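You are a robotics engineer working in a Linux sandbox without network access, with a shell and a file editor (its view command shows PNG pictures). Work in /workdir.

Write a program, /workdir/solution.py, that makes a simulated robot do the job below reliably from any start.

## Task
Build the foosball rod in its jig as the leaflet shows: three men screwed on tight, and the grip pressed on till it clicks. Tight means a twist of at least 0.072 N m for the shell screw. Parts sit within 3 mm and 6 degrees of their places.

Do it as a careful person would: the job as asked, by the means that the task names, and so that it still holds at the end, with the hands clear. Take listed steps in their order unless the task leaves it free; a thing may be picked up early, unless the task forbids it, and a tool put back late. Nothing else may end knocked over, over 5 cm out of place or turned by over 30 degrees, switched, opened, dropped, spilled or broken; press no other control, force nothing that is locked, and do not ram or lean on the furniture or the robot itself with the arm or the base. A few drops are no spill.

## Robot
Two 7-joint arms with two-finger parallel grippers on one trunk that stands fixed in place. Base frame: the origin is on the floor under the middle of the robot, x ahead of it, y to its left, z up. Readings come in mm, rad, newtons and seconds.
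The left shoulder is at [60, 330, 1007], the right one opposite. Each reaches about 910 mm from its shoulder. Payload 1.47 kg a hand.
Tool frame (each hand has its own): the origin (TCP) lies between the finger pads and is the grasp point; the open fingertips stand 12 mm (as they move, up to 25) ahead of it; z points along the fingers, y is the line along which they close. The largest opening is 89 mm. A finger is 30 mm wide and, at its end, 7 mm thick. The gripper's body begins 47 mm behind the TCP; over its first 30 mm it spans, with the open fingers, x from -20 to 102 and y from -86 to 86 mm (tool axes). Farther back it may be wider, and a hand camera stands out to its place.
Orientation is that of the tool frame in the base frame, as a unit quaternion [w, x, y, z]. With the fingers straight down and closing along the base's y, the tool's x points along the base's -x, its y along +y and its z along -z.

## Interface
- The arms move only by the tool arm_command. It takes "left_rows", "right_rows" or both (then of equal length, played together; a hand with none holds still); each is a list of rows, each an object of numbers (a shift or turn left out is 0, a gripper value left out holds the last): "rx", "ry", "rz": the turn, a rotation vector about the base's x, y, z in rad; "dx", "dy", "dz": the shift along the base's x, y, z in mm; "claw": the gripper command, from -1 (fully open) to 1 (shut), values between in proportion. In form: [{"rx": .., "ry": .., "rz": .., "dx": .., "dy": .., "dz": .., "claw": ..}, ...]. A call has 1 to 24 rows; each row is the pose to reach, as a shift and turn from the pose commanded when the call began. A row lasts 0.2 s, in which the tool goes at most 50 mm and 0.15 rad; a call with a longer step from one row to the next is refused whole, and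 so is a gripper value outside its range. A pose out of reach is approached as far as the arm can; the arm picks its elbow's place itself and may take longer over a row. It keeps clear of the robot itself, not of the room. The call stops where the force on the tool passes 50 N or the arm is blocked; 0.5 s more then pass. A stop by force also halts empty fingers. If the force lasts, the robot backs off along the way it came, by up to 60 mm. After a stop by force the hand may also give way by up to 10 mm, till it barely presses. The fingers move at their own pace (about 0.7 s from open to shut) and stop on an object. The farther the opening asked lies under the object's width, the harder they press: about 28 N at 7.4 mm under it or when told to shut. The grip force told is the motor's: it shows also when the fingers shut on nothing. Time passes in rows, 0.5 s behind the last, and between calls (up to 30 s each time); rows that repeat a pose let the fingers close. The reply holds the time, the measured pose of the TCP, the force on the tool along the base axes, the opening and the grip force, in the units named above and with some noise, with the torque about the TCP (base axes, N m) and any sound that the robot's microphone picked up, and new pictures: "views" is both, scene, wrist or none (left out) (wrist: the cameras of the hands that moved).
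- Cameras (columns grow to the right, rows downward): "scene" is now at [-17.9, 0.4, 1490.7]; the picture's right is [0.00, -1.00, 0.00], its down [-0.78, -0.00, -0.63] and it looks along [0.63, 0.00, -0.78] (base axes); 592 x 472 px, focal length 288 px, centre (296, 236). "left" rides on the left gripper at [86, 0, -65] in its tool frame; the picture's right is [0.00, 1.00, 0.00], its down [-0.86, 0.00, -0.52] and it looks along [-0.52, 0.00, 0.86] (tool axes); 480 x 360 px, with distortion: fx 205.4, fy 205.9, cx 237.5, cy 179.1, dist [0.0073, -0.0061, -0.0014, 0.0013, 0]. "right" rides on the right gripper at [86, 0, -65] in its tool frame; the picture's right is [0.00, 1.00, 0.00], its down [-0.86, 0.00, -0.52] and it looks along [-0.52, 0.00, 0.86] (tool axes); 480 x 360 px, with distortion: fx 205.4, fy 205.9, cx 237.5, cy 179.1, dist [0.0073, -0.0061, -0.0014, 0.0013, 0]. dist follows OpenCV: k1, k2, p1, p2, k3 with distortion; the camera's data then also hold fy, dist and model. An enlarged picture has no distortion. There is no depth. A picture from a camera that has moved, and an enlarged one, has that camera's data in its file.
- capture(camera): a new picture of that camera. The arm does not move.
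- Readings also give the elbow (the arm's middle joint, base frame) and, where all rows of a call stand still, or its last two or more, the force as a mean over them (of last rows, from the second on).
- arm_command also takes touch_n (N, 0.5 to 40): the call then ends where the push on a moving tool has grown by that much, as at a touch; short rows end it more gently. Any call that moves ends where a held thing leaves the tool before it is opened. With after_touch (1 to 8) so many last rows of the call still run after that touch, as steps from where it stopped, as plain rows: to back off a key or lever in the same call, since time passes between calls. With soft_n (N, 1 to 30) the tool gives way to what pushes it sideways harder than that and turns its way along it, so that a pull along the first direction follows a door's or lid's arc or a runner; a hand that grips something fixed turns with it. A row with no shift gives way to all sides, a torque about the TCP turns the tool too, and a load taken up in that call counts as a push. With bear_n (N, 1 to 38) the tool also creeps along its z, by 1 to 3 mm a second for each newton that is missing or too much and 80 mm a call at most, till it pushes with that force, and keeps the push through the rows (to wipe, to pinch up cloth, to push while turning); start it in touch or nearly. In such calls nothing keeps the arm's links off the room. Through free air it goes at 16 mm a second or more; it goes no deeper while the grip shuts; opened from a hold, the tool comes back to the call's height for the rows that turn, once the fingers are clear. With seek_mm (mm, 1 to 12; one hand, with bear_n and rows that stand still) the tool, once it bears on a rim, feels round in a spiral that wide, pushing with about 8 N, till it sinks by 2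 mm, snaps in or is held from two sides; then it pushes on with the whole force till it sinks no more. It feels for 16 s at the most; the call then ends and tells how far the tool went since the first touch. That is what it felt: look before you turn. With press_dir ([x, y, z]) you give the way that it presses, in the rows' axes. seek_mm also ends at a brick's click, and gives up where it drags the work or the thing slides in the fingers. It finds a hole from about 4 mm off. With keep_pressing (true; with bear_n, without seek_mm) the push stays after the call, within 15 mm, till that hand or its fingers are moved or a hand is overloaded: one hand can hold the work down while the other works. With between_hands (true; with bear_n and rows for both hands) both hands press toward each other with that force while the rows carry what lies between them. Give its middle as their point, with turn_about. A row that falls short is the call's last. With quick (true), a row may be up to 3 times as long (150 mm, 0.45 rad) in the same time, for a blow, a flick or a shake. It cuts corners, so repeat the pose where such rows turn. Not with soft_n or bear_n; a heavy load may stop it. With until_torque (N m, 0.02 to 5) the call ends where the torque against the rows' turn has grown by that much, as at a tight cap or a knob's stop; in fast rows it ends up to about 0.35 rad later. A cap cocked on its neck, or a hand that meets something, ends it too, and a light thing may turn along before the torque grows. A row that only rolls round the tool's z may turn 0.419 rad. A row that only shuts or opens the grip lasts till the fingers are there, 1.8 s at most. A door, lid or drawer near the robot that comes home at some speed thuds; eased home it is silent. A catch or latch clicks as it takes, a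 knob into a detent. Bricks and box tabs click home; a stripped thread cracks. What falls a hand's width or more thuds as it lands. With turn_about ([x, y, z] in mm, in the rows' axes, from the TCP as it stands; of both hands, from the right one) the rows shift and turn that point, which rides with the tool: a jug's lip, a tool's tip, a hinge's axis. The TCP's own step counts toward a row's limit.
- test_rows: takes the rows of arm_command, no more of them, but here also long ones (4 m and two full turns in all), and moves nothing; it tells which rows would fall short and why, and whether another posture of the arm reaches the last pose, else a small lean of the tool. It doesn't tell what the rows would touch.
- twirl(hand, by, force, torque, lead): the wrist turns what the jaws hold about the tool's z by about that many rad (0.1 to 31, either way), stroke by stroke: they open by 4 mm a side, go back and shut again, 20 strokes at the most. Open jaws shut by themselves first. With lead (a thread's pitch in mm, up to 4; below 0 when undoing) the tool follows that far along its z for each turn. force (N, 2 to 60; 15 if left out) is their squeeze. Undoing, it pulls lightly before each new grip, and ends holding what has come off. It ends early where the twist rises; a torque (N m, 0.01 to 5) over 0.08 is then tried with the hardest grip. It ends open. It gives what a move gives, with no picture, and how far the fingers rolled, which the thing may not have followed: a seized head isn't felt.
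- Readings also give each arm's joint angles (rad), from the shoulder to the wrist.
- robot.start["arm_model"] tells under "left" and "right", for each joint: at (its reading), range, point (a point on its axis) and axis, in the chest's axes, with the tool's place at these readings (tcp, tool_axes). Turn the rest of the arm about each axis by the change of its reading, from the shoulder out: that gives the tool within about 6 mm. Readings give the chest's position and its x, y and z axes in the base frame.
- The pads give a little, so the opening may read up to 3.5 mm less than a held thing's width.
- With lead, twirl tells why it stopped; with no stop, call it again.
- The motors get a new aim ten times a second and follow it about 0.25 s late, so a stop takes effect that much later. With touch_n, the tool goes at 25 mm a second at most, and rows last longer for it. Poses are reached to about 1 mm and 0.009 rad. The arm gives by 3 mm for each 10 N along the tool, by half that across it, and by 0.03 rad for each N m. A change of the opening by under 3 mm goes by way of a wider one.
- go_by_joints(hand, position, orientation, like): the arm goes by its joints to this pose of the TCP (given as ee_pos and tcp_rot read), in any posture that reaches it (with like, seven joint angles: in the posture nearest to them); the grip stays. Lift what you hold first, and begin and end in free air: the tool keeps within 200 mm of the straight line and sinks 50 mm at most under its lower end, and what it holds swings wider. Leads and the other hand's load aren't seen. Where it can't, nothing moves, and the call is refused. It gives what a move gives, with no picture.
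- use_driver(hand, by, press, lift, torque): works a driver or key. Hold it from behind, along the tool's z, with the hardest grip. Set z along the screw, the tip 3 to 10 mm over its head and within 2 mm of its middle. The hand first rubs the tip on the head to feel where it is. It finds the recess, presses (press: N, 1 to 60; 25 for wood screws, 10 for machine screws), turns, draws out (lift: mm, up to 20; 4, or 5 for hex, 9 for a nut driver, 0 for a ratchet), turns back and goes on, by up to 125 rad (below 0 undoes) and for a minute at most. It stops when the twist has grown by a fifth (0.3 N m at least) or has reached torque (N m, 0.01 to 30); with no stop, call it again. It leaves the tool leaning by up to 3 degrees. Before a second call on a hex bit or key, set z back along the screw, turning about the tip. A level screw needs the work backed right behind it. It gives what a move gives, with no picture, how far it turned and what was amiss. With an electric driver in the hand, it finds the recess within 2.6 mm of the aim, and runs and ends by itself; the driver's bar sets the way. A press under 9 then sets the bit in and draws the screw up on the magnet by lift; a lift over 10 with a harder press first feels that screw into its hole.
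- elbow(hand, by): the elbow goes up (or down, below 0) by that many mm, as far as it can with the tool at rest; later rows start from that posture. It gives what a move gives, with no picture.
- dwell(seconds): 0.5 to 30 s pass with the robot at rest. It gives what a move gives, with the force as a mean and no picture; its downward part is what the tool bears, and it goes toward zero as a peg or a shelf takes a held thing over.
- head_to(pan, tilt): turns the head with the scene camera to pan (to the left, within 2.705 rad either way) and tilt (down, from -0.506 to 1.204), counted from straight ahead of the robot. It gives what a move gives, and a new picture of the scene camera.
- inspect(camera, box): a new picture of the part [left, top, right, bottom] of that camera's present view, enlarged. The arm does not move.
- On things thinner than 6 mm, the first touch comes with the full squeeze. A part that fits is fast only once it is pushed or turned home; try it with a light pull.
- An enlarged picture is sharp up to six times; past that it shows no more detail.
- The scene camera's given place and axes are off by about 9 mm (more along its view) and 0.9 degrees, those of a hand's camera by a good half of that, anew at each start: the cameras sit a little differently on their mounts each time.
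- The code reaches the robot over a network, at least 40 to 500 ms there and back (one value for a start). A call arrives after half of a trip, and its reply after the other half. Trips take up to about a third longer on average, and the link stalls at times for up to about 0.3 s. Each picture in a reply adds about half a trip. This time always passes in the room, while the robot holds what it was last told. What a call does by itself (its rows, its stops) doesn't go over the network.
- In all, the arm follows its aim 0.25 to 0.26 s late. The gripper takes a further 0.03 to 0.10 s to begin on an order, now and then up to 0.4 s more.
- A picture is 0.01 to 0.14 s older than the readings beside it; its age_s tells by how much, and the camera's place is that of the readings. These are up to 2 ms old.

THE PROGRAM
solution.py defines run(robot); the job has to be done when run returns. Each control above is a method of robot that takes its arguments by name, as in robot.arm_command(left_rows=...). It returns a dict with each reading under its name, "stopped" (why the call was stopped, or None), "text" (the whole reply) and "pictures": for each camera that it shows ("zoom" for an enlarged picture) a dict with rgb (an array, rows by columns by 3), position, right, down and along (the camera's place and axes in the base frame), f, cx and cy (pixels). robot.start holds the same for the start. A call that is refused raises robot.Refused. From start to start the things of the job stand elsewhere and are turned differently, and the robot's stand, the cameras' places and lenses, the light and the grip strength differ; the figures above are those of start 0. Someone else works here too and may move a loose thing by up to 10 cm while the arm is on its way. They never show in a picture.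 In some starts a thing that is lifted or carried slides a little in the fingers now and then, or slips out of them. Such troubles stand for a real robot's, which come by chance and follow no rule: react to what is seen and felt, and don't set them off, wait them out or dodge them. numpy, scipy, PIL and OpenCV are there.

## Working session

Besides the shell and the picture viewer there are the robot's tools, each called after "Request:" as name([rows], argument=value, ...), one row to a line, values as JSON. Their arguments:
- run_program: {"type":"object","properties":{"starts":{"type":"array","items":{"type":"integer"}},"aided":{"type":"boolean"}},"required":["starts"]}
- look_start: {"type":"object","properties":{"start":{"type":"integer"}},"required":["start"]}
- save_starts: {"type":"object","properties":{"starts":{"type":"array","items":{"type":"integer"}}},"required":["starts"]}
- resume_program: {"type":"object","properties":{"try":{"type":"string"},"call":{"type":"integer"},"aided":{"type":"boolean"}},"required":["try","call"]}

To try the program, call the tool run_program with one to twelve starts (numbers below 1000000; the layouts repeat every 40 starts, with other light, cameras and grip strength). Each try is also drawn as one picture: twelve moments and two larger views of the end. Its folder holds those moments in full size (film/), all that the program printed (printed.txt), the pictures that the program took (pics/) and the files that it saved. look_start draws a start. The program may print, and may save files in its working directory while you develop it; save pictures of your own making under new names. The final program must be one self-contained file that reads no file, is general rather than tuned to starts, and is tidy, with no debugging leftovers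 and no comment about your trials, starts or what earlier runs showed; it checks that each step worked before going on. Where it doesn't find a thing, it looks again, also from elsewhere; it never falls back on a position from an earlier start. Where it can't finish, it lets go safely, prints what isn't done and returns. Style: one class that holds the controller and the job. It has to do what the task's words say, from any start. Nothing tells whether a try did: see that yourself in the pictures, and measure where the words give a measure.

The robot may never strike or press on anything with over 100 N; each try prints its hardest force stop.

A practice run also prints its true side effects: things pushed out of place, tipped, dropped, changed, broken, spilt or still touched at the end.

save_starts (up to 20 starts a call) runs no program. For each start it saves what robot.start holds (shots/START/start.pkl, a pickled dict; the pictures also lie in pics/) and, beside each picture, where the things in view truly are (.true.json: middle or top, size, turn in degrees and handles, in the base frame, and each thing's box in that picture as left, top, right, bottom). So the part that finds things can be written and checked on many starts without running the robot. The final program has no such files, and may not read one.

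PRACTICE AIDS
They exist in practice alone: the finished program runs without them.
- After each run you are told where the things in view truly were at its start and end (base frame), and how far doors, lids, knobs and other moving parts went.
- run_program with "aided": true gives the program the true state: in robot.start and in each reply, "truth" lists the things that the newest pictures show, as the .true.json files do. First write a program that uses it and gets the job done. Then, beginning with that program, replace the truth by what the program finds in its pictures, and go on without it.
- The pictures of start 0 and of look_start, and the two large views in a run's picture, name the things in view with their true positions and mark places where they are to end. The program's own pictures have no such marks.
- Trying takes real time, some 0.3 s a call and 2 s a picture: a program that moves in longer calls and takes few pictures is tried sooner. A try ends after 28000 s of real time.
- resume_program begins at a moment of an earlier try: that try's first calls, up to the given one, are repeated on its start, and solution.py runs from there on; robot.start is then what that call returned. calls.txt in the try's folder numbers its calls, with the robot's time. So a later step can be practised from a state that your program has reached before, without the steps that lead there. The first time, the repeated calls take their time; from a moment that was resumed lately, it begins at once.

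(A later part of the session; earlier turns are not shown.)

```bash
cd /workdir; cat dev/p4_job.py | head -420
```

```text
    # ------------------------------------------------------------ what is where

    def support(self, points):
        """The height of the jig or the table under points."""
        x, y, _ = np.moveaxis(self.in_jig(points), -1, 0)
        return self.jig[2, 3] + np.max([np.where((a < x) & (x < b) & (c < y) & (y < d), top, -PLATE_THICK)
                                        for (a, b), (c, d), top in FIXTURES], 0)

    def loose(self, *kinds):
        return [thing for thing in self.things if thing.kind in kinds and not thing.done]

    def missing(self, *kinds):
        return [kind for kind in kinds if sum(thing.kind == kind for thing in self.things) < KIT[kind]]

    def known_bodies(self, leeway=0.0, bodies=BODIES):
        """All that is known to be there. The leeway widens loose things, and the long screwdriver most."""
        return self.leaflet + [apply(self.jig, mark) for mark in FIXTURE_MARKS] + [
            grown(apply(thing.pose, body), leeway * (0.5 if thing.done else 4 if thing.kind == "driver" else 1))
            for thing in self.things for body in bodies[thing.kind]]

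    def recognise(self, views, table, half):
        """Enters the things that rest squarely in the views; after the first time, those that have not moved."""
        earlier = self.loose(*KIT)
        self.things = [thing for thing in self.things if thing.done or thing.kind == "rod"]

        def add(found):
            for thing in found:
                middle = middle_of(thing)
                same = [old for old in earlier if old.sure and old.kind == thing.kind
                        and np.linalg.norm(middle_of(old) - middle) < 7 and abs(old.pose[:3, 0] @ thing.pose[:3, 0]) > 0.98]
                if (same or not self.surveyed) and self.missing(thing.kind) and all(
                        np.linalg.norm(middle - middle_of(other)) > (9 if other.kind == "screw" else 20)
                        for other in self.things):
                    self.things.append(same[0] if same else thing)

        add(find_drivers(views, table, half, self.support))
        add(find_red_parts(views, table, half, self.support))
        add(find_screws(views, table, half, self.support, self.known_bodies()))
        for old in earlier:
            if not any(old is thing for thing in self.things):
                self.last_seen.append((old.kind, np.r_[middle_of(old)[:2], self.support(middle_of(old)) + 10]))
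        self.surveyed = True

    def examine(self, point, kinds):
        """Looks at a spot from three sides, and enters what lies there of the missing things of some kinds."""
        radius, distance = {"screw": (40, 170), "driver": (130, 250)}.get(kinds[0], (85, 210))
        views = []
        for side in (0.6, 0, -0.6):
            hand = self.view_from(point, unit(UP + side * self.jig[:3, 1]), distance)
            if hand:
                views.append(self.look(hand, point + corners((-radius, radius), (-radius, radius), [0])))

        def search(kind, centre):
            known = self.known_bodies(3.0, NOT_RED) if kind == "screw" else self.known_bodies(1.0)
            return search_pose(views, kind, centre, self.support, known)

        while len(views) > 1 and self.missing(*kinds):
            first, _ = max((search(kind, point) for kind in self.missing(*kinds)), key=lambda fit: fit[1])
            thing, score = search(first.kind, middle_of(first))
            if score < (1.4 if thing.kind == "screw" else 1.15) or any(
                    np.linalg.norm(middle_of(thing) - middle_of(other)) < 6 for other in self.things):
                return
            self.things.append(thing)

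    def look_for_strays(self, views, frame, half, hints=()):
        """Examines what the views show of missing things round a frame's origin, then the hinted spots."""
        for kinds in (("driver",), (*SHELLS, "grip"), ("screw",)):
            examined, near = [], 8 * SEARCH[kinds[0]][2]
            while self.missing(*kinds) and len(examined) < 8:
                points = find_patches(views, kinds[0], frame, half, self.known_bodies(1.5))[:len(examined) + 3]
                points += [point for kind, point in hints if kind in self.missing(*kinds)]
                points = [point for point in points if all(np.linalg.norm(point - other) > near for other in examined)]
                if not points:
                    break
                examined.append(points[0])
                self.examine(points[0], kinds)

    def survey(self):
        """Finds all that lies loose on the table."""
        self.park(*HANDS)
        views = self.table_views()
        table = shifted(self.jig, -UP * PLATE_THICK)
        middle, half = table @ pose((*np.mean(TABLE, 1), 0)), np.ptp(TABLE, axis=1) / 2
        if not any(thing.kind == "rod" for thing in self.things):
            self.things.append(make_thing("rod", self.jig @ flat(ROD_ON_REST, np.pi / 2)))
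        leaflet = find_leaflet(views, table)
        self.leaflet = [] if leaflet is None else [apply(leaflet, LEAFLET)]
        self.recognise(views, middle, half)

        def mark_clutter():
            points = find_clutter(views, table, self.known_bodies() + [apply(self.jig, body) for body in FIXTURE_BODIES])
            self.clutter = points if leaflet is None else np.vstack([points, apply(leaflet, LEAFLET_CLOUD)])

        mark_clutter()
        if self.missing(*KIT):
            self.look_for_strays(views, middle, half, self.last_seen[::-1])
            mark_clutter()
        self.last_seen = [(kind, point) for kind, point in self.last_seen if self.missing(kind)]

    def view_from(self, point, facing, distance):
        """Brings a hand's camera in front of a point of a surface; gives that hand, or None."""
        obstacles, options = tree_of(self.obstacles()), []
        for hand, twist, pitch in product(HANDS, np.linspace(-2.4, 2.4, 13), np.linspace(-0.25, 1.25, 7)):
            rotation = tool_axes(outward(hand, point) + twist) @ turn((0, pitch, 0))
            tool = pose(point - rotation @ apply(self.mounts[hand], (0, 0, distance)), rotation)
            frontal = -facing @ rotation @ self.mounts[hand][:3, 2]
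            if frontal > 0.35 and within_reach(hand, tool):
                options.append((0.1 * abs(twist) + 0.8 * abs(pitch) - frontal, hand, tool))
        for _, hand, tool in sorted(options, key=lambda option: option[0]):
            if self.clearance(tool, 45, obstacles) > 9:
                self.travel(hand, tool, 45)
                return hand
        return None

    def find(self, kind):
        """The loose things of a kind. Where none is known, the head looks again, then the hands do."""
        if not self.loose(kind):
            self.survey()
        for x, y in product((100, -85), (140, -140, 435, -435)):
            frame, half = self.jig @ pose((x, y, -PLATE_THICK)), np.array([115, 175])
            hand = not self.loose(kind) and self.view_from(frame[:3, 3], UP, 290)
            if hand:
                self.look_for_strays([self.look(hand, apply(frame, corners(*np.c_[-half, half], [0])))], frame, half)
        if not self.loose(kind):
            raise Trouble(f"no loose {NAMES[kind]} is to be seen")
        return self.loose(kind)

    def refit(self, hand, kind, guess, freedom, margin):
        """The pose of a thing that the hand's camera sees near a guess, and how much of it was seen."""
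        view = self.look(hand, grown(apply(guess, np.vstack(MODELS[kind].parts)), margin))
        if self.held[hand] and gap(self.held_pose(hand), guess) > 1:
            view.hidden += bodies_of(self.held[hand].kind, self.held_pose(hand))
        reaches = [reach for reach in (16, 8, 4, 2, 1, 0.7) if reach <= margin]
        place, share = fit_outline([view], MODELS[kind], guess, freedom, reaches)
        return Record(pose=place, share=share, view=view)

    def look_closely(self, hand, thing):
        """Corrects the pose of a resting thing; gives the view."""
        margin = 4 if thing.stray and thing.kind == "screw" else 12
        model = "standing screw" if is_standing(thing) else thing.kind
        seen = self.refit(hand, model, thing.pose, level_freedom(thing, 6.0), margin)
        if seen.share < 0.6 * min(thing.share, 0.85):
            thing.sure = False
            raise Trouble(f"the {NAMES[thing.kind]} is not where it was")
        thing.pose = seen.pose
        return seen.view

    # ---------------------------------------------------------------- planning

    def clearance(self, tool, opening, obstacles):
        """How far the hand at a pose keeps off the table and off a tree of points."""
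        over_table = apply(tool, hand_corners(opening)[16:])[:, 2].min() - self.jig[2, 3] + PLATE_THICK
        boxes, room = hand_boxes(opening), over_table
        for group in (boxes[:2], boxes[2:6], boxes[6:]):
            if room > 0:
                low, high = group[:, 0].min(0) - 10, group[:, 1].max(0) + 10
                near = obstacles.query_ball_point(apply(tool, (low + high) / 2), np.linalg.norm(high - low) / 2)
                points = apply(inverse(tool), obstacles.data[near])
                room = min(room, box_clearance(group, points[np.all((points > low) & (points < high), 1)]))
        return room

    def plan(self, thing, goals=None, square=True, hands=HANDS, obstacles=None):
        """The best grasp that lifts a thing from where it rests and sets it at one of the goals, or None.

        A goal is a cost and a pose; without goals the thing is only to be lifted.
        """
        points = self.obstacles(but=thing) if obstacles is None else obstacles
        beneath = points[:, 2] < apply(thing.pose, CLOUDS[thing.kind])[:, 2].min() + 1
        around = tree_of(points[~beneath | (np.linalg.norm(points - middle_of(thing), axis=1) > 70)])
        obstacles, best = tree_of(points), None
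        for cost, tool, width in sorted(grasp_options(thing, square), key=lambda option: option[0]):
            failures = sum(max(3 - gap(tool, failed) / 50, 1) for failed in self.failed_grasps
                           if np.linalg.norm((tool - failed)[:3, 3]) < 25)
            able = [hand for hand in hands if within_reach(hand, tool)]
            if failures >= 5 or not able or best and cost + failures >= best.cost:
                continue
            rooms = {play: self.clearance(tool, width + play, around) for play in (14.0, 7.0)}
            tightness, play = min(((max(6 - room, 0) / 3 + (14 - play) / 10, play)
                                   for play, room in rooms.items() if room > 0.5), default=(0, None))
            if play is None:
                continue
            in_hand = held_as(thing, tool)
            ends = [(extra, goal, goal @ inverse(in_hand)) for extra, goal in ([(0, thing.pose)] if goals is None else goals)]
            options = [(cost + failures + tightness + extra + strain(hand, tool) + strain(hand, end), hand, goal, end)
                       for extra, goal, end in ends for hand in able if within_reach(hand, end)]
            for total, hand, goal, end in sorted(options, key=lambda option: option[0]):
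                if not (best and total >= best.cost) and (goals is None or self.clearance(
                        shifted(end, UP * (12 if square else 1.5)), width + 7, obstacles) > 0.5):
                    best = Record(cost=total, hand=hand, thing=thing, grasp=inverse(thing.pose) @ tool,
                                  width=width, opening=width + play, goal=goal)
        return best

    def free_spots(self, thing, rest):
        """Level frames off the rod's line where a thing so resting has room all round; the handiest first."""
        obstacles = self.obstacles(but=thing)
        spots = [(-58, y + 17 * way, 0, way * np.pi / 2) for y, way in product((-95, 95), (-1, 1)) if thing.kind in SHELLS]
        yaws = (np.pi / 2,) if thing.kind == "grip" else np.arange(4) * np.pi / 2
        middle = self.in_jig(middle_of(thing))
        spots += sorted(product(range(-170, 200, 15), range(-570, 600, 30), [-PLATE_THICK], yaws),
                        key=lambda spot: np.linalg.norm(middle - spot[:3]))
        trees = {z: cKDTree(obstacles[obstacles[:, 2] > self.jig[2, 3] + z + 1][:, :2]) for z in (0, -PLATE_THICK)}
        for x, y, z, yaw in spots:
            spot = self.jig @ flat((x, y, z), yaw)
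            points = apply(spot @ rest, CLOUDS[thing.kind][::7])
            across, along, _ = self.in_jig(points).T
            if (np.abs(across).min() > (45 if z else 30) and across.min() > TABLE[0][0] + 10
                    and np.abs(along).max() < TABLE[1][1] - 15 and trees[z].query(points[:, :2])[0].min() > 14):
                yield spot

    # ---------------------------------------------------------------- handling

    def set_opening(self, opening, *hands):
        self.call("arm_command", **{hand + "_rows": [make_row(pose(), pose(), opening)] for hand in hands})

    def nudge(self, hand, shift, step=5.0, **options):
        """A straight shift from the pose last commanded, without a turn."""
        count = min(int(np.linalg.norm(shift) / step) + 1, 24)
        rows = [make_row(pose(), pose(np.multiply(shift, (i + 1) / count))) for i in range(count)]
        return self.call("arm_command", **{hand + "_rows": rows}, **options)["stopped"]

    def settle(self, hand, goal, tolerance, point=(0, 0, 25), axes=(1, 1, 0.5)):
        """Corrects the pose until a point of the tool is where it should be."""
        for attempt in range(10):
            tool = self.tool(hand)
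            error = apply(goal, point) - apply(tool, point)
            twist = turn_vector(goal[:3, :3] @ tool[:3, :3].T)
            askew = np.abs(twist).max() > 0.007 + 0.001 * attempt
            if np.linalg.norm(error * axes) < tolerance * (1 + attempt / 10) and not askew:
                return
            if self.force(hand) @ unit(error) < -6:
                return
            rotation = turn(0.6 * twist * askew)
            shift = 0.7 * error - (rotation - np.eye(3)) @ tool[:3, :3] @ point
            self.call("arm_command", **{hand + "_rows": [make_row(pose(), pose(shift, rotation))] * 2})

    def pick(self, plan):
        hand, thing = plan.hand, plan.thing
        self.failed_grasps.append(thing.pose @ plan.grasp)
        self.travel(hand, raised(hand, thing.pose @ plan.grasp, 50), plan.opening)
        self.look_closely(hand, thing)
        tool, thing.sure = thing.pose @ plan.grasp, False
        way = way_out(tool)
        self.go({hand: shifted(tool, way * 18)}, step=20)
        self.settle(hand, shifted(tool, way * 18), 1.0)
        touched = self.nudge(hand, tool[:3, 3] + way * 2 - self.tool(hand)[:3, 3], touch_n=4)
        if gap(self.tool(hand), tool) > 5:
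            self.nudge(hand, way * 30, step=10)
            raise Trouble(f"the fingers landed on something at the {NAMES[thing.kind]}")
        if not touched:
            self.settle(hand, tool, 0.6, axes=(0.7, 0.7, 1))
        self.set_opening(0, hand)
        if not -3.5 < self.opening(hand) - plan.width < 3:
            raise Trouble(f"the fingers did not get the {NAMES[thing.kind]}")
        self.failed_grasps.pop()
        thing.in_hand = held_as(thing, self.tool(hand))
        thing.gripped_width, self.held[hand] = self.opening(hand), thing
        if thing.kind == "driver" and self.driver_home is None:
            self.driver_home = thing.pose
        self.nudge(hand, UP * 25, step=10)
        self.check_load()

    def held_pose(self, hand):
        return self.tool(hand) @ self.held[hand].in_hand

    def carry(self, hand, place):
        self.travel(hand, place @ inverse(self.held[hand].in_hand))

    def look_in_hand(self, hand):
        thing = self.held[hand]
        model, freedom, margin = IN_HAND[thing.kind]
        seen = self.refit(hand, model, self.held_pose(hand), freedom, margin)
        if seen.share < 0.6:
            raise Trouble(f"the {NAMES[thing.kind]} has shifted in the fingers")
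        thing.in_hand = inverse(self.tool(hand)) @ seen.pose

    def let_go(self, hand, play=7.0):
        thing = self.held[hand]
        thing.pose, self.held[hand] = self.held_pose(hand), None
        self.set_opening(thing.gripped_width + 1 + play, hand)
        self.nudge(hand, way_out(self.tool(hand)) * 45, step=10)

    def put_down(self, hand, place):
        thing = self.held[hand]
        self.carry(hand, shifted(place, UP * 12))
        self.nudge(hand, -UP * 18, step=3, touch_n=2.5)
        self.let_go(hand)
        thing.pose, thing.sure = place, True
        if place is self.driver_home:
            self.driver_home = None

    def plan_aside(self, thing, **use):
        """A plan that moves a thing to a spot from where it can be taken up for a use, as given to plan."""
        obstacles, rest = self.obstacles(but=thing), resting(thing)
        if self.plan(thing, square=False) is None:
            return None
        onward = ((self.plan(make_thing(thing.kind, spot @ rest), obstacles=obstacles, **use), spot @ rest)
                  for spot in self.free_spots(thing, rest))
        return self.plan(thing, list(islice(((plan.cost, place) for plan, place in onward if plan), 12)), False)

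    def drag(self, thing):
        """Draws a hemmed-in thing toward free room, with a corner of the shut fingers."""
        points, cloud = self.obstacles(but=thing), apply(thing.pose, CLOUDS[thing.kind])
        walls, obstacles = tree_of(points[points[:, 2] > cloud[:, 2].min() + 2, :2]), tree_of(points)
        spot = cloud[np.argmin(np.linalg.norm(cloud - middle_of(thing) - UP * 30, axis=1))]
        ways = [way for way in np.c_[ring(35, 16), np.zeros(16)] if self.in_jig(cloud + way)[:, 0].min() > TABLE[0][0]]
        way = max(ways, default=np.zeros(3), key=lambda way: sum(
            np.sqrt(walls.query((cloud + share * way)[:, :2])[0].min()) for share in (0.15, 0.3, 0.6, 1)))
        options = []
        for hand, heading, (pitch, aside) in product(HANDS, np.arange(16) * np.pi / 8, ((0, 0), (0, 10), (0.3, 14))):
            rotation = tool_axes(heading) @ turn((0, pitch, 0))
            tool = pose(spot + rotation @ (aside, 0, -finger_reach(0)), rotation)
            if within_reach(hand, tool) and within_reach(hand, shifted(tool, way)):
                room = min(self.clearance(shifted(tool, share * way), 0, obstacles) for share in (0, 0.5, 1))
                if room > 0.5:
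                    options.append((strain(hand, tool) + aside / 14 - min(room, 5), hand, tool))
        if options:
            _, hand, tool = min(options, key=lambda option: option[0])
            thing.sure = False
            self.travel(hand, shifted(tool, UP * 20), 0)
            self.settle(hand, shifted(tool, UP * 20), 0.8)
            self.nudge(hand, -UP * 26, step=2, touch_n=3)
            self.nudge(hand, way, step=3, bear_n=3, press_dir=[0, 0, -1], touch_n=5)
            self.nudge(hand, UP * 40, step=10)

    def set_aside(self, things, **use):
        plan = cheapest(self.plan_aside(thing, **use) for thing in things)
        if plan is None:
            self.drag(things[0])
            raise Trouble(f"the {NAMES[things[0].kind]} could not be gripped where it lay")
        self.pick(plan)
        self.put_down(plan.hand, plan.goal)

    def take(self, things, **use):
        """Takes up one of the things for a use, with a change of grip or of hand if need be."""
        for _ in range(3):
            plan = cheapest(self.plan(thing, **use) for thing in things)
            if plan:
                self.pick(plan)
                return plan
            self.set_aside(things, **use)
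        raise Trouble(f"no {NAMES[things[0].kind]} can be taken up")

    def turn_over(self, shell):
        """Sets an overturned shell on its edge, so that it sinks down right side up."""
        spots = islice(self.free_spots(shell, RESTING[shell.kind]), 60)
        plan = self.take([shell], square=False,
                         goals=[(index / 40, spot @ toppling(shell)) for index, spot in enumerate(spots)])
        self.put_down(plan.hand, plan.goal)
        shell.sure = False
        self.survey()

    def fetch(self, kind, **use):
        """Takes up a thing of a kind; one that has strayed comes first, as it may be in the way."""
        for thing in filter(is_overturned, self.find(kind)):
            self.turn_over(thing)
        things = self.find(kind)
        return self.take([thing for thing in things if thing.stray] or things, **use)

    def slide_in(self, hand, place, way, rim, pecks, point=(0, 0, 0)):
        """Brings the held part to its place along a direction; where it lands on a rim, it tries beside."""
        thing = self.held[hand]
        goal = place @ inverse(thing.in_hand)

        def push(length, force):
            self.nudge(hand, way * length, step=1.5, touch_n=force)
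            self.check_load()
            return way @ (goal - self.tool(hand))[:3, 3]

        self.go({hand: shifted(goal, -way * (rim + 3))}, step=10)
        for offset in pecks @ np.linalg.svd(way[None])[2][1:]:
            self.settle(hand, shifted(goal, offset - way * (rim + 2.5)), 0.4,
                        apply(thing.in_hand, point), 1 - 0.6 * np.abs(way))
            short = push(rim + 5, 3)
            if 0.4 * rim < short < rim - 1:
                short = push(short + 2, 6)
            if short < rim / 2:
                return True
            self.nudge(hand, -way * (rim + 3 - short))
        self.nudge(hand, -way * 10)
        return False

    def feel_height(self, hand, point, force, opening=0.0):
        """Lowers the fingertips on a spot; gives how much higher than the point they met something."""
        tool = pose(point + UP * finger_reach(opening), self.tool(hand)[:3, :3])
        tool = shifted(tool, UP * (point[2] - self.lowest(hand, tool) + 0.25))
        self.go({hand: shifted(tool, UP * 16)}, opening=opening, hold=3)
        self.nudge(hand, -UP * 24, step=2, touch_n=force)
        height = self.tool(hand)[2, 3] - tool[2, 3]
        self.nudge(hand, UP * 30, step=15)
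        return height

    # ------------------------------------------------------------------ shells

    def home(self, nest):
        return self.jig @ pose((0, nest, SHELL_THICK))

    def tuck_in(self, hand, home):
        """Dips a corner of the held back shell into its nest, slides it to the rails and levels it."""
        axes = home[:3, :3]
        tilted = home @ pose(NEST_CORNER, turn(NEST_TILT)) @ pose(-NEST_CORNER) @ inverse(self.held[hand].in_hand)
        for inset in (2.5, 4.0):
            start = shifted(tilted, axes @ (-inset - 0.5, -inset, 6))
            self.go({hand: start}, step=10)
            self.settle(hand, start, 0.8)
            self.nudge(hand, -UP * 9, step=1.5, touch_n=2.5)
            if (self.tool(hand) - tilted)[2, 3] < 2.4:
                for axis in (1, 0):
                    self.nudge(hand, axes[:, axis] * 9, step=1, touch_n=3)
                rows = [make_row(pose(), pose(axes @ (0.6, 0.6, 0), turn(axes @ NEST_TILT * -share)))
                        for share in np.linspace(0, 1, 7)]
                corner = apply(self.held_pose(hand), NEST_CORNER) - self.tool(hand)[:3, 3]
                self.call("arm_command", **{hand + "_rows": rows}, turn_about=corner.tolist(), touch_n=8)
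                self.nudge(hand, -UP * 8, step=1, touch_n=5)
                self.check_load()
                if (self.held_pose(hand) - home)[2, 3] < 2.0:
                    return True
            self.nudge(hand, UP * 8, step=3)
        return False
```

```bash
cd /workdir; sed -n 420,830p dev/p4_job.py
```

```text
    def seat_shell(self, kind, nest):
        home = self.home(nest)
        taken = cKDTree(apply(home, CLOUDS[kind]))
        for thing in self.loose("back", "front", "grip", "screw"):
            if taken.query(apply(thing.pose, CLOUDS[thing.kind]))[0].min() < 12:
                self.set_aside([thing], goals=self.goals_of(thing.kind))
        plan = self.fetch(kind, goals=[(0, home)])
        hand, shell = plan.hand, plan.thing
        for pecks in PECKS:
            self.carry(hand, shifted(home, UP * 30 + self.jig[:3, 1] * 65 * (-np.sign(nest) or SIDE[hand])))
            self.look_in_hand(hand)
            self.go({hand: shifted(home, UP * 30) @ inverse(shell.in_hand)})
            if self.tuck_in(hand, home) if kind == "back" else self.slide_in(hand, home, -UP, 6.0, pecks):
                break
        else:
            raise Trouble(f"the {NAMES[kind]} does not sink into its place")
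        self.let_go(hand)
        seen = self.refit(hand, kind, home, (2, 2, 2, 0.1, 0.1, 0.05), 8)
        error = inverse(home) @ seen.pose
        if (seen.share < 0.6 or np.abs(error[:2, 3]).max() > 3 or np.abs(turn_vector(error[:3, :3])).max() > 0.06
                or kind == "front" and self.feel_height(hand, apply(home, (-2, 0, SHELL_THICK)), 10) > 2.0):
            shell.pose = seen.pose
            self.set_aside([shell], goals=[(0, home)])
            raise Trouble(f"the {NAMES[kind]} did not lie flat in its place")
        shell.pose, shell.done = home, True

    # --------------------------------------------------------------------- rod

    def rod_home(self):
        return self.jig @ flat((0, STOP_FACE - ROD_LENGTH / 2, SHELL_THICK), np.pi / 2)

    def goals_of(self, kind):
        if kind == "grip":
            return [(0, self.rod_home() @ pose((-(ROD_LENGTH + GRIP_LENGTH) / 2 - 10, 0, 0)))]
        if kind == "screw":
            return self.screw_goals(NESTS[1])
        return [(0, self.home(nest)) for nest in NESTS]

    def make_room(self):
        """Moves aside what the rod would cover or hem in."""
        rod = apply(self.rod_home(), CLOUDS["rod"])
        for thing in self.loose("front", "grip", "screw"):
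            x, y, z = self.in_jig(apply(thing.pose, CLOUDS[thing.kind])).T
            distance = np.abs(x[np.abs(y) < ROD_LENGTH / 2 + 12]).min(initial=99)
            if distance < (32 if z.max() > 2 else 13) or distance < 40 and not self.plan(
                    thing, square=False, obstacles=np.vstack([self.obstacles(but=thing), rod])):
                self.set_aside([thing], goals=self.goals_of(thing.kind))

    def rod_grasp(self, hand, rod, roll):
        """Where along the rod a hand has most room: its poses where the rod lies and in the jig."""
        obstacles, options = tree_of(self.obstacles(but=rod)), []
        for along in np.arange(310, 391, 10) * SIDE[hand]:
            tools = [place @ pose((along, 0, 0), tool_axes((hand == "right") * np.pi, (-angle, 0, 0)))
                     @ pose((0, 0, 8.5 - finger_reach(2 * ROD_RADIUS)))
                     for place, angle in ((rod.pose, roll), (self.rod_home(), 0))]
            room = min(self.clearance(tools[0], 34, obstacles), self.clearance(tools[1], 26, obstacles))
            if min(reach_margin(hand, tool) for tool in tools) > 15:
                options.append((min(room, 8) - abs(abs(along) - 340) / 100, tools))
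        return max(options, key=lambda option: option[0], default=(None, None))[1]

    def lay_rod(self):
        self.make_room()
        rod, along = self.loose("rod")[0], self.jig[:3, 1]
        for roll in np.arange(0, 0.6, 0.06):
            grasps = {hand: self.rod_grasp(hand, rod, roll) for hand in HANDS}
            if all(grasps.values()):
                break
        else:
            raise Trouble("the rod is out of reach")
        starts, ends = ({hand: grasps[hand][i] for hand in HANDS} for i in (0, 1))

        def both(poses, shift):
            return {hand: shifted(poses[hand], shift) for hand in HANDS}

        for hand in HANDS:
            self.travel(hand, raised(hand, starts[hand], 50), 36, alone=False)
        seen = self.refit("left", "bumper", rod.pose, (8, 2, 0.5, 0.001, 0.001, 0.001), 16)
        if seen.share < 0.5 or gap(seen.pose, rod.pose) > 5:
            raise Trouble("the rod is not where it was")
        self.go(both(starts, UP * 20), step=15, hold=1)
        for hand in HANDS:
            self.settle(hand, shifted(starts[hand], UP * 20), 1.0)
        self.move(starts, step=5, touch_n=5)
        if any(gap(self.tool(hand), starts[hand]) > 5 for hand in HANDS):
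            raise Trouble("the fingers landed on something at the rod")
        for hand in HANDS:
            self.settle(hand, starts[hand], 0.7)
        self.set_opening(0, *HANDS)
        if any(abs(self.opening(hand) - 2 * ROD_RADIUS) > 3 for hand in HANDS):
            raise Trouble("the fingers did not get the rod")
        for hand in HANDS:
            self.held[hand] = Record(kind="rod", pose=rod.pose, in_hand=inverse(self.tool(hand)) @ rod.pose,
                                     gripped_width=self.opening(hand))
        self.go(both(starts, UP * 38), step=10)
        self.go(both(ends, UP * 28 - along * 8), step=15)
        self.go(both(ends, UP * 10 - along * 8), step=8, hold=1)
        if not self.move(both(ends, UP * 10 + along * 20), step=1.5, touch_n=4):
            raise Trouble("the rod does not meet the stop")
        ends = {hand: shifted(ends[hand], along * (along @ (self.tool(hand) - ends[hand])[:3, 3] - 0.4)) for hand in HANDS}
        for hand in HANDS:
            self.settle(hand, shifted(ends[hand], UP * 8), 0.6)
        self.move(both(ends, -UP * 2), step=1.5, touch_n=5)
        self.held = dict.fromkeys(HANDS)
        self.set_opening(26, *HANDS)
        self.go({hand: shifted(self.tool(hand), UP * 50) for hand in HANDS}, step=15)
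        seen = self.refit("left", "bumper", self.rod_home(), (8, 2, 2, 0.001, 0.001, 0.001), 8)
        if seen.share < 0.5 or gap(seen.pose, self.rod_home()) > 4:
            raise Trouble("the rod does not lie in the grooves against the stop")
        rod.pose, rod.done = self.rod_home(), True

    # ------------------------------------------------------------------ screws

    def screw_goals(self, nest):
        hole = apply(self.home(nest), HOLE)
        return [(0, pose(hole - UP * 8, turn(UP * angle) @ STANDING)) for angle in np.arange(12) * np.pi / 6]

    def locate_hole(self, hand, nest):
        """The top of a man's screw hole, as this hand's camera sees it."""
        seen = self.refit(hand, "front", shifted(self.home(nest), UP * 0.7), (1.5, 1.5, 0.05, 0.001, 0.001, 0.02), 6)
        if seen.share < 0.5:
            raise Trouble("the man is not to be seen in his nest")
        return apply(seen.pose, HOLE)

    def stand_over(self, nest):
        """Takes the nearer hand over a man's screw hole; gives that hand and the hole."""
        hole = apply(self.home(nest), HOLE)
        tools = {hand: pose(hole + UP * finger_reach(17), tool_axes(outward(hand, hole))) for hand in HANDS}
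        hand = max(HANDS, key=lambda hand: reach_margin(hand, tools[hand]))
        self.travel(hand, raised(hand, tools[hand], 35), 30)
        return hand, self.locate_hole(hand, nest)

    def feel_for_screw(self, nest):
        """Feels whether a screw sticks out of a man's hole, and takes note of what is so."""
        hand, hole = self.stand_over(nest)
        felt = 2.5 < 8 + self.feel_height(hand, hole + UP * 8, 3) < 20
        self.things = [thing for thing in self.things if thing.kind != "screw" or not (felt or thing.done)
                       or np.linalg.norm((middle_of(thing) - hole)[:2]) > 15]
        if felt:
            self.things.append(make_thing("screw", pose(hole - UP * 20, STANDING), done=True))
        return felt

    def insert_screw(self, nest):
        plan = self.fetch("screw", goals=self.screw_goals(nest))
        self.holes_tried.add(nest)
        for pecks in PECKS:
            self.carry(plan.hand, shifted(plan.goal, UP * 16))
            self.look_in_hand(plan.hand)
            place = pose(self.locate_hole(plan.hand, nest) - UP * 12, plan.goal[:3, :3])
            if self.slide_in(plan.hand, place, -UP, 12.0, pecks):
                self.let_go(plan.hand)
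                return
        raise Trouble("the screw does not go into its hole")

    def start_screw(self, nest):
        """Puts a screw into a man's hole, unless one has fallen or been put there, and runs it down."""
        if not (nest in self.holes_tried and self.feel_for_screw(nest)):
            try:
                self.insert_screw(nest)
            except Slipped as slip:
                print(slip)
            if not self.feel_for_screw(nest):
                raise Trouble("no screw stands in the hole")
        self.run_down(nest)

    def run_down(self, nest):
        """Turns a screw down to the shell with the fingers."""
        hand, hole = self.stand_over(nest)
        hole[2] += self.feel_height(hand, hole, 3, opening=17)
        tool = pose(hole + UP * finger_reach(17), tool_axes(outward(hand, hole)))
        for index, (clear, by, lead) in enumerate([(5.0, 18.8, 0.6), (3.0, 18.8, 0.5)] + [(1.5, 9.0, 0.01)] * 5):
            self.go({hand: shifted(tool, UP * 16)}, opening=17, hold=2)
            self.go({hand: shifted(tool, UP * clear)}, step=4)
            self.settle(hand, shifted(tool, UP * clear), 0.6, axes=(0.7, 0.7, 1))
            firm = {"force": 60, "torque": 0.1} if index >= 2 else {}
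            seated = self.call("twirl", hand=hand, by=by, lead=lead, **firm)["stopped"]
            self.nudge(hand, UP * 15)
            self.go({hand: shifted(tool, UP * 20)})
            if firm:
                proud = self.feel_height(hand, hole, 3) - HEAD_HEIGHT
                if proud < 0.7 and seated:
                    break
        if not -1.5 < proud < 1.2:
            raise Trouble("the screw's head has not come down on the shell")

    def driver_tip(self, hand):
        return apply(self.held_pose(hand), DRIVER_TIP)

    def twist_felt(self, hand, head):
        """The torque that the screw puts up against the screwdriver; a high one is read several times."""
        values = []
        while True:
            arm = (head - self.tool(hand)[:3, 3]) / 1000
            values.append(self.readings[hand + "_ft_torque"][2] - np.cross(arm, self.force(hand))[2])
            if len(values) == 6 or abs(np.mean(values)) < 0.4 * TWIST:
                return np.mean(values)
            self.call("dwell", seconds=0.5)

    def turn_driver(self, hand, head, angle):
        """Circles clockwise round a screw while pressing the screwdriver into it."""
        angles = np.linspace(0, angle, int(abs(angle) / 0.04) + 2)[1:]
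        self.call("arm_command", **{hand + "_rows": [make_row(pose(), flat((0, 0, 0), -a)) for a in angles]},
                  bear_n=10, press_dir=[0, 0, -1], keep_pressing=True,
                  turn_about=(head - self.tool(hand)[:3, 3]).tolist())
        self.check_load()

    def sweep(self, hand, head, last):
        """Turns the screw until the fingers point to an azimuth; tells whether it became tight on the way."""
        twist = 0.0
        for _ in range(14):
            left = wrap(azimuth_of(self.tool(hand)) - last)
            if left < 0.08 or twist >= TWIST:
                break
            self.turn_driver(hand, head, min(left, 0.3 if twist < 0.7 * TWIST else 0.2))
            if np.linalg.norm(self.driver_tip(hand) - head) > 7 or np.hypot(*self.force(hand)[:2]) > 5:
                break
            twist = self.twist_felt(hand, head)
        if twist > 0.4 * TWIST:
            self.turn_driver(hand, head, -min(twist / WIND_UP, 0.2))
        return twist >= TWIST

    def set_driver(self, hand, nest, azimuth):
        """Sets the screwdriver's tip into the screw's recess, and gives that place."""
        driver, head = self.held[hand], apply(self.home(nest), HOLE) + UP * HEAD_HEIGHT
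        for _ in range(3):
            self.circle(hand, apply(self.jig, (-55, nest + 70 * (-np.sign(nest) or SIDE[hand]), 42)), outward(hand, head))
            self.look_in_hand(hand)
            blade = self.refit(hand, "blade", self.held_pose(hand), (0.1, 0.3, 0.3, 0.001, 0.012, 0.012), 2.5)
            if blade.share > 0.6:
                driver.in_hand = inverse(self.tool(hand)) @ blade.pose
            self.circle(hand, head + UP * 12, azimuth)
            head = self.locate_hole(hand, nest) + UP * HEAD_HEIGHT
            self.circle(hand, head + UP * 5, azimuth)
            self.settle(hand, driving_pose(driver.in_hand, head + UP * 4, azimuth), 0.5, apply(driver.in_hand, DRIVER_TIP))
            self.nudge(hand, -UP * 14, step=1, touch_n=3)
            early = self.driver_tip(hand)[2] - head[2]
            if abs(early) < 2.5:
                return head
            driver.in_hand = driver.in_hand @ pose((early * (1 if early > 0 else 0.5), 0, 0))
            self.nudge(hand, UP * 14)
        raise Trouble("the screwdriver's tip does not find the screw")

    def draw_driver(self, hand, head):
        """Takes the push off and lifts the tip out of the recess, rocking it where it sticks."""
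        clear = self.driver_tip(hand)[2] + 4.5
        self.nudge(hand, UP * 16, step=2, touch_n=3)
        for _ in range(8):
            if self.driver_tip(hand)[2] > clear:
                return
            slack = np.clip(self.twist_felt(hand, head) / WIND_UP, -0.15, 0.15)
            rows = [make_row(pose(), flat(UP * 0.35 * i, slack * min(i / 3, 1) + 0.04 * np.sin(i * np.pi / 3)))
                    for i in range(1, 25)]
            self.call("arm_command", **{hand + "_rows": rows}, touch_n=3,
                      turn_about=(head - self.tool(hand)[:3, 3]).tolist())
        raise Trouble("the screwdriver sticks in the screw")

    def hold_upright(self, hand, head, upright):
        """Swings the screwdriver between lying level and standing high over a screw."""
        heading = outward(hand, head)
        standing = driving_pose(self.held[hand].in_hand, head + UP * 65, heading)
        level = pose(standing[:3, 3] - turn(UP * heading)[:, 0] * 120, tool_axes(heading))
        if upright:
            self.travel(hand, level)
            self.swing_to(hand, standing, wrist_bend=-0.7)
        else:
            self.nudge(hand, UP * 25, step=8)
            self.circle(hand, head + UP * 45, heading)
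            self.swing_to(hand, level)

    def circle(self, hand, tip, azimuth):
        """Brings the upright screwdriver's tip to a point, with the hand going round it."""
        start, first, in_hand = self.driver_tip(hand), azimuth_of(self.tool(hand)), self.held[hand].in_hand
        change = wrap(azimuth - first)
        count = min(int(max(abs(change) / 0.1, np.linalg.norm(tip - start) / 15)) + 3, 23)
        self.follow(hand, [driving_pose(in_hand, start + share * (tip - start), first + share * change)
                           for share in np.r_[np.linspace(0, 1, count + 1)[1:], 1]])
        self.check_load()

    def tighten(self, nest):
        head = apply(self.home(nest), HOLE) + UP * HEAD_HEIGHT
        spans = {hand: driving_span(hand, head) for hand in HANDS}
        hands = [hand for hand in HANDS if spans[hand] > min(max(spans.values()), 1.0) - 0.07]
        plan = self.fetch("driver", hands=hands)
        hand, driver, heading = plan.hand, plan.thing, outward(plan.hand, head)
        self.hold_upright(hand, head, True)
        try:
            for _ in range(SWEEPS):
                head = self.set_driver(hand, nest, heading + spans[hand])
                tight = self.sweep(hand, head, heading - spans[hand])
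                self.draw_driver(hand, head)
                if tight:
                    break
            else:
                raise Trouble("the screw does not get tight")
            self.locate_hole(hand, nest)
        finally:
            if self.held[hand]:
                self.hold_upright(hand, head, False)
        tool = self.driver_home @ inverse(driver.in_hand)
        reachable = within_reach(hand, tool) and self.clearance(tool, HANDLE_WIDTH + 8, tree_of(self.obstacles())) > 0.5
        self.put_down(hand, self.driver_home if reachable else driver.pose)

    def return_driver(self):
        if self.driver_home is not None:
            plan = self.fetch("driver", goals=[(0, self.driver_home)], square=False)
            self.put_down(plan.hand, plan.goal)

    # -------------------------------------------------------------------- grip

    def find_mouth(self, grip):
        """Looks at the grip's ends, and turns its frame so that x points to the open one."""
        contrasts = [0.1, 0.1]
        for index in (0, 1):
            end = flat((0, 0, 0), index * np.pi) @ pose((GRIP_LENGTH / 2, 0, 0))
            hand = self.view_from((grip.pose @ end)[:3, 3], (grip.pose @ end)[:3, 0], 190)
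            if hand:
                view = self.look_closely(hand, grip)
                contrasts[index] = bore_contrast(view, grip.pose @ end)
        if contrasts[0] == contrasts[1]:
            raise Trouble("the grip's open end is not to be seen")
        grip.pose = grip.pose @ flat((0, 0, 0), np.argmax(contrasts) * np.pi)

    def press_grip(self):
        rod = self.rod_home()
        along, mouth = rod[:3, 0], (GRIP_LENGTH / 2, 0, 0)
        for grip in self.find("grip"):
            self.find_mouth(grip)
        plan = self.fetch("grip", goals=self.goals_of("grip"))
        hand, grip = plan.hand, plan.thing
        for pecks in PECKS:
            self.carry(hand, plan.goal)
            self.look_in_hand(hand)
            if self.slide_in(hand, plan.goal @ pose((20, 0, 0)), along, 11.0, pecks, mouth):
                break
        else:
            raise Trouble("the grip does not go on the rod")
        self.heard = ""
        self.nudge(hand, along * (GRIP_DEPTH - 14), step=4, touch_n=8)
        for _ in range(8):
            if self.heard or -self.force(hand) @ along > 22:
                break
            self.nudge(hand, along * 3, step=1)
        depth = apply(inverse(rod), apply(self.held_pose(hand), mouth))[0] + ROD_LENGTH / 2
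        self.nudge(hand, -along * max(-self.force(hand) @ along, 0) * 0.2)
        if not self.heard and not self.nudge(hand, -along * (depth + 15), step=4, touch_n=8):
            raise Trouble("the grip has not clicked home")
        self.let_go(hand)
        if depth < GRIP_DEPTH - 5:
            raise Trouble("the grip sticks part of the way")
        grip.done = True

    # --------------------------------------------------------------------- job

    def prepare(self):
        self.park(*HANDS)
        self.locate_jig()
        for hand in HANDS:
            self.calibrate(hand)
        self.survey()

    def free_hands(self):
        """Puts back whatever the hands hold and lifts them clear."""
        for hand in HANDS:
            if self.held[hand]:
                self.put_down(hand, self.held[hand].pose)
            elif self.readings[hand + "_grasp_force"] > 5 and self.opening(hand) > 3:
                self.set_opening(self.opening(hand) + 8, hand)
                self.nudge(hand, UP * 45, step=10)

    def attempt(self, name, step):
        for tries in range(ATTEMPTS):
            try:
                if tries:
                    self.free_hands()
                    if self.jig is not None:
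                        self.survey()
                step()
                return True
            except (Trouble, self.robot.Refused) as trouble:
                print(f"{name}: {trouble}")
        return False

    def steps(self):
        right, middle, left = ((name, nest) for name, nest in zip(("right", "middle", "left"), NESTS))
        yield "finding the jig", self.prepare
        for name, nest in (left, middle, right):
            yield f"the {name} back shell", partial(self.seat_shell, "back", nest)
        yield "the rod", self.lay_rod
        for name, nest in (right, middle, left):
            yield f"the {name} front shell", partial(self.seat_shell, "front", nest)
        for name, nest in (middle, left, right):
            yield f"starting the {name} screw", partial(self.start_screw, nest)
            yield f"tightening the {name} screw", partial(self.tighten, nest)
        yield "putting the screwdriver back", self.return_driver
        yield "the grip", self.press_grip

    def run(self):
        steps = list(self.steps())
        while steps and self.attempt(*steps[0]):
            steps.pop(0)
        try:
            self.free_hands()
            self.park(*HANDS)
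        except (Trouble, self.robot.Refused) as trouble:
            print(f"clearing the hands: {trouble}")
        print("Not done: " + "; ".join(name for name, _ in steps) if steps else "The rod is built.")
```

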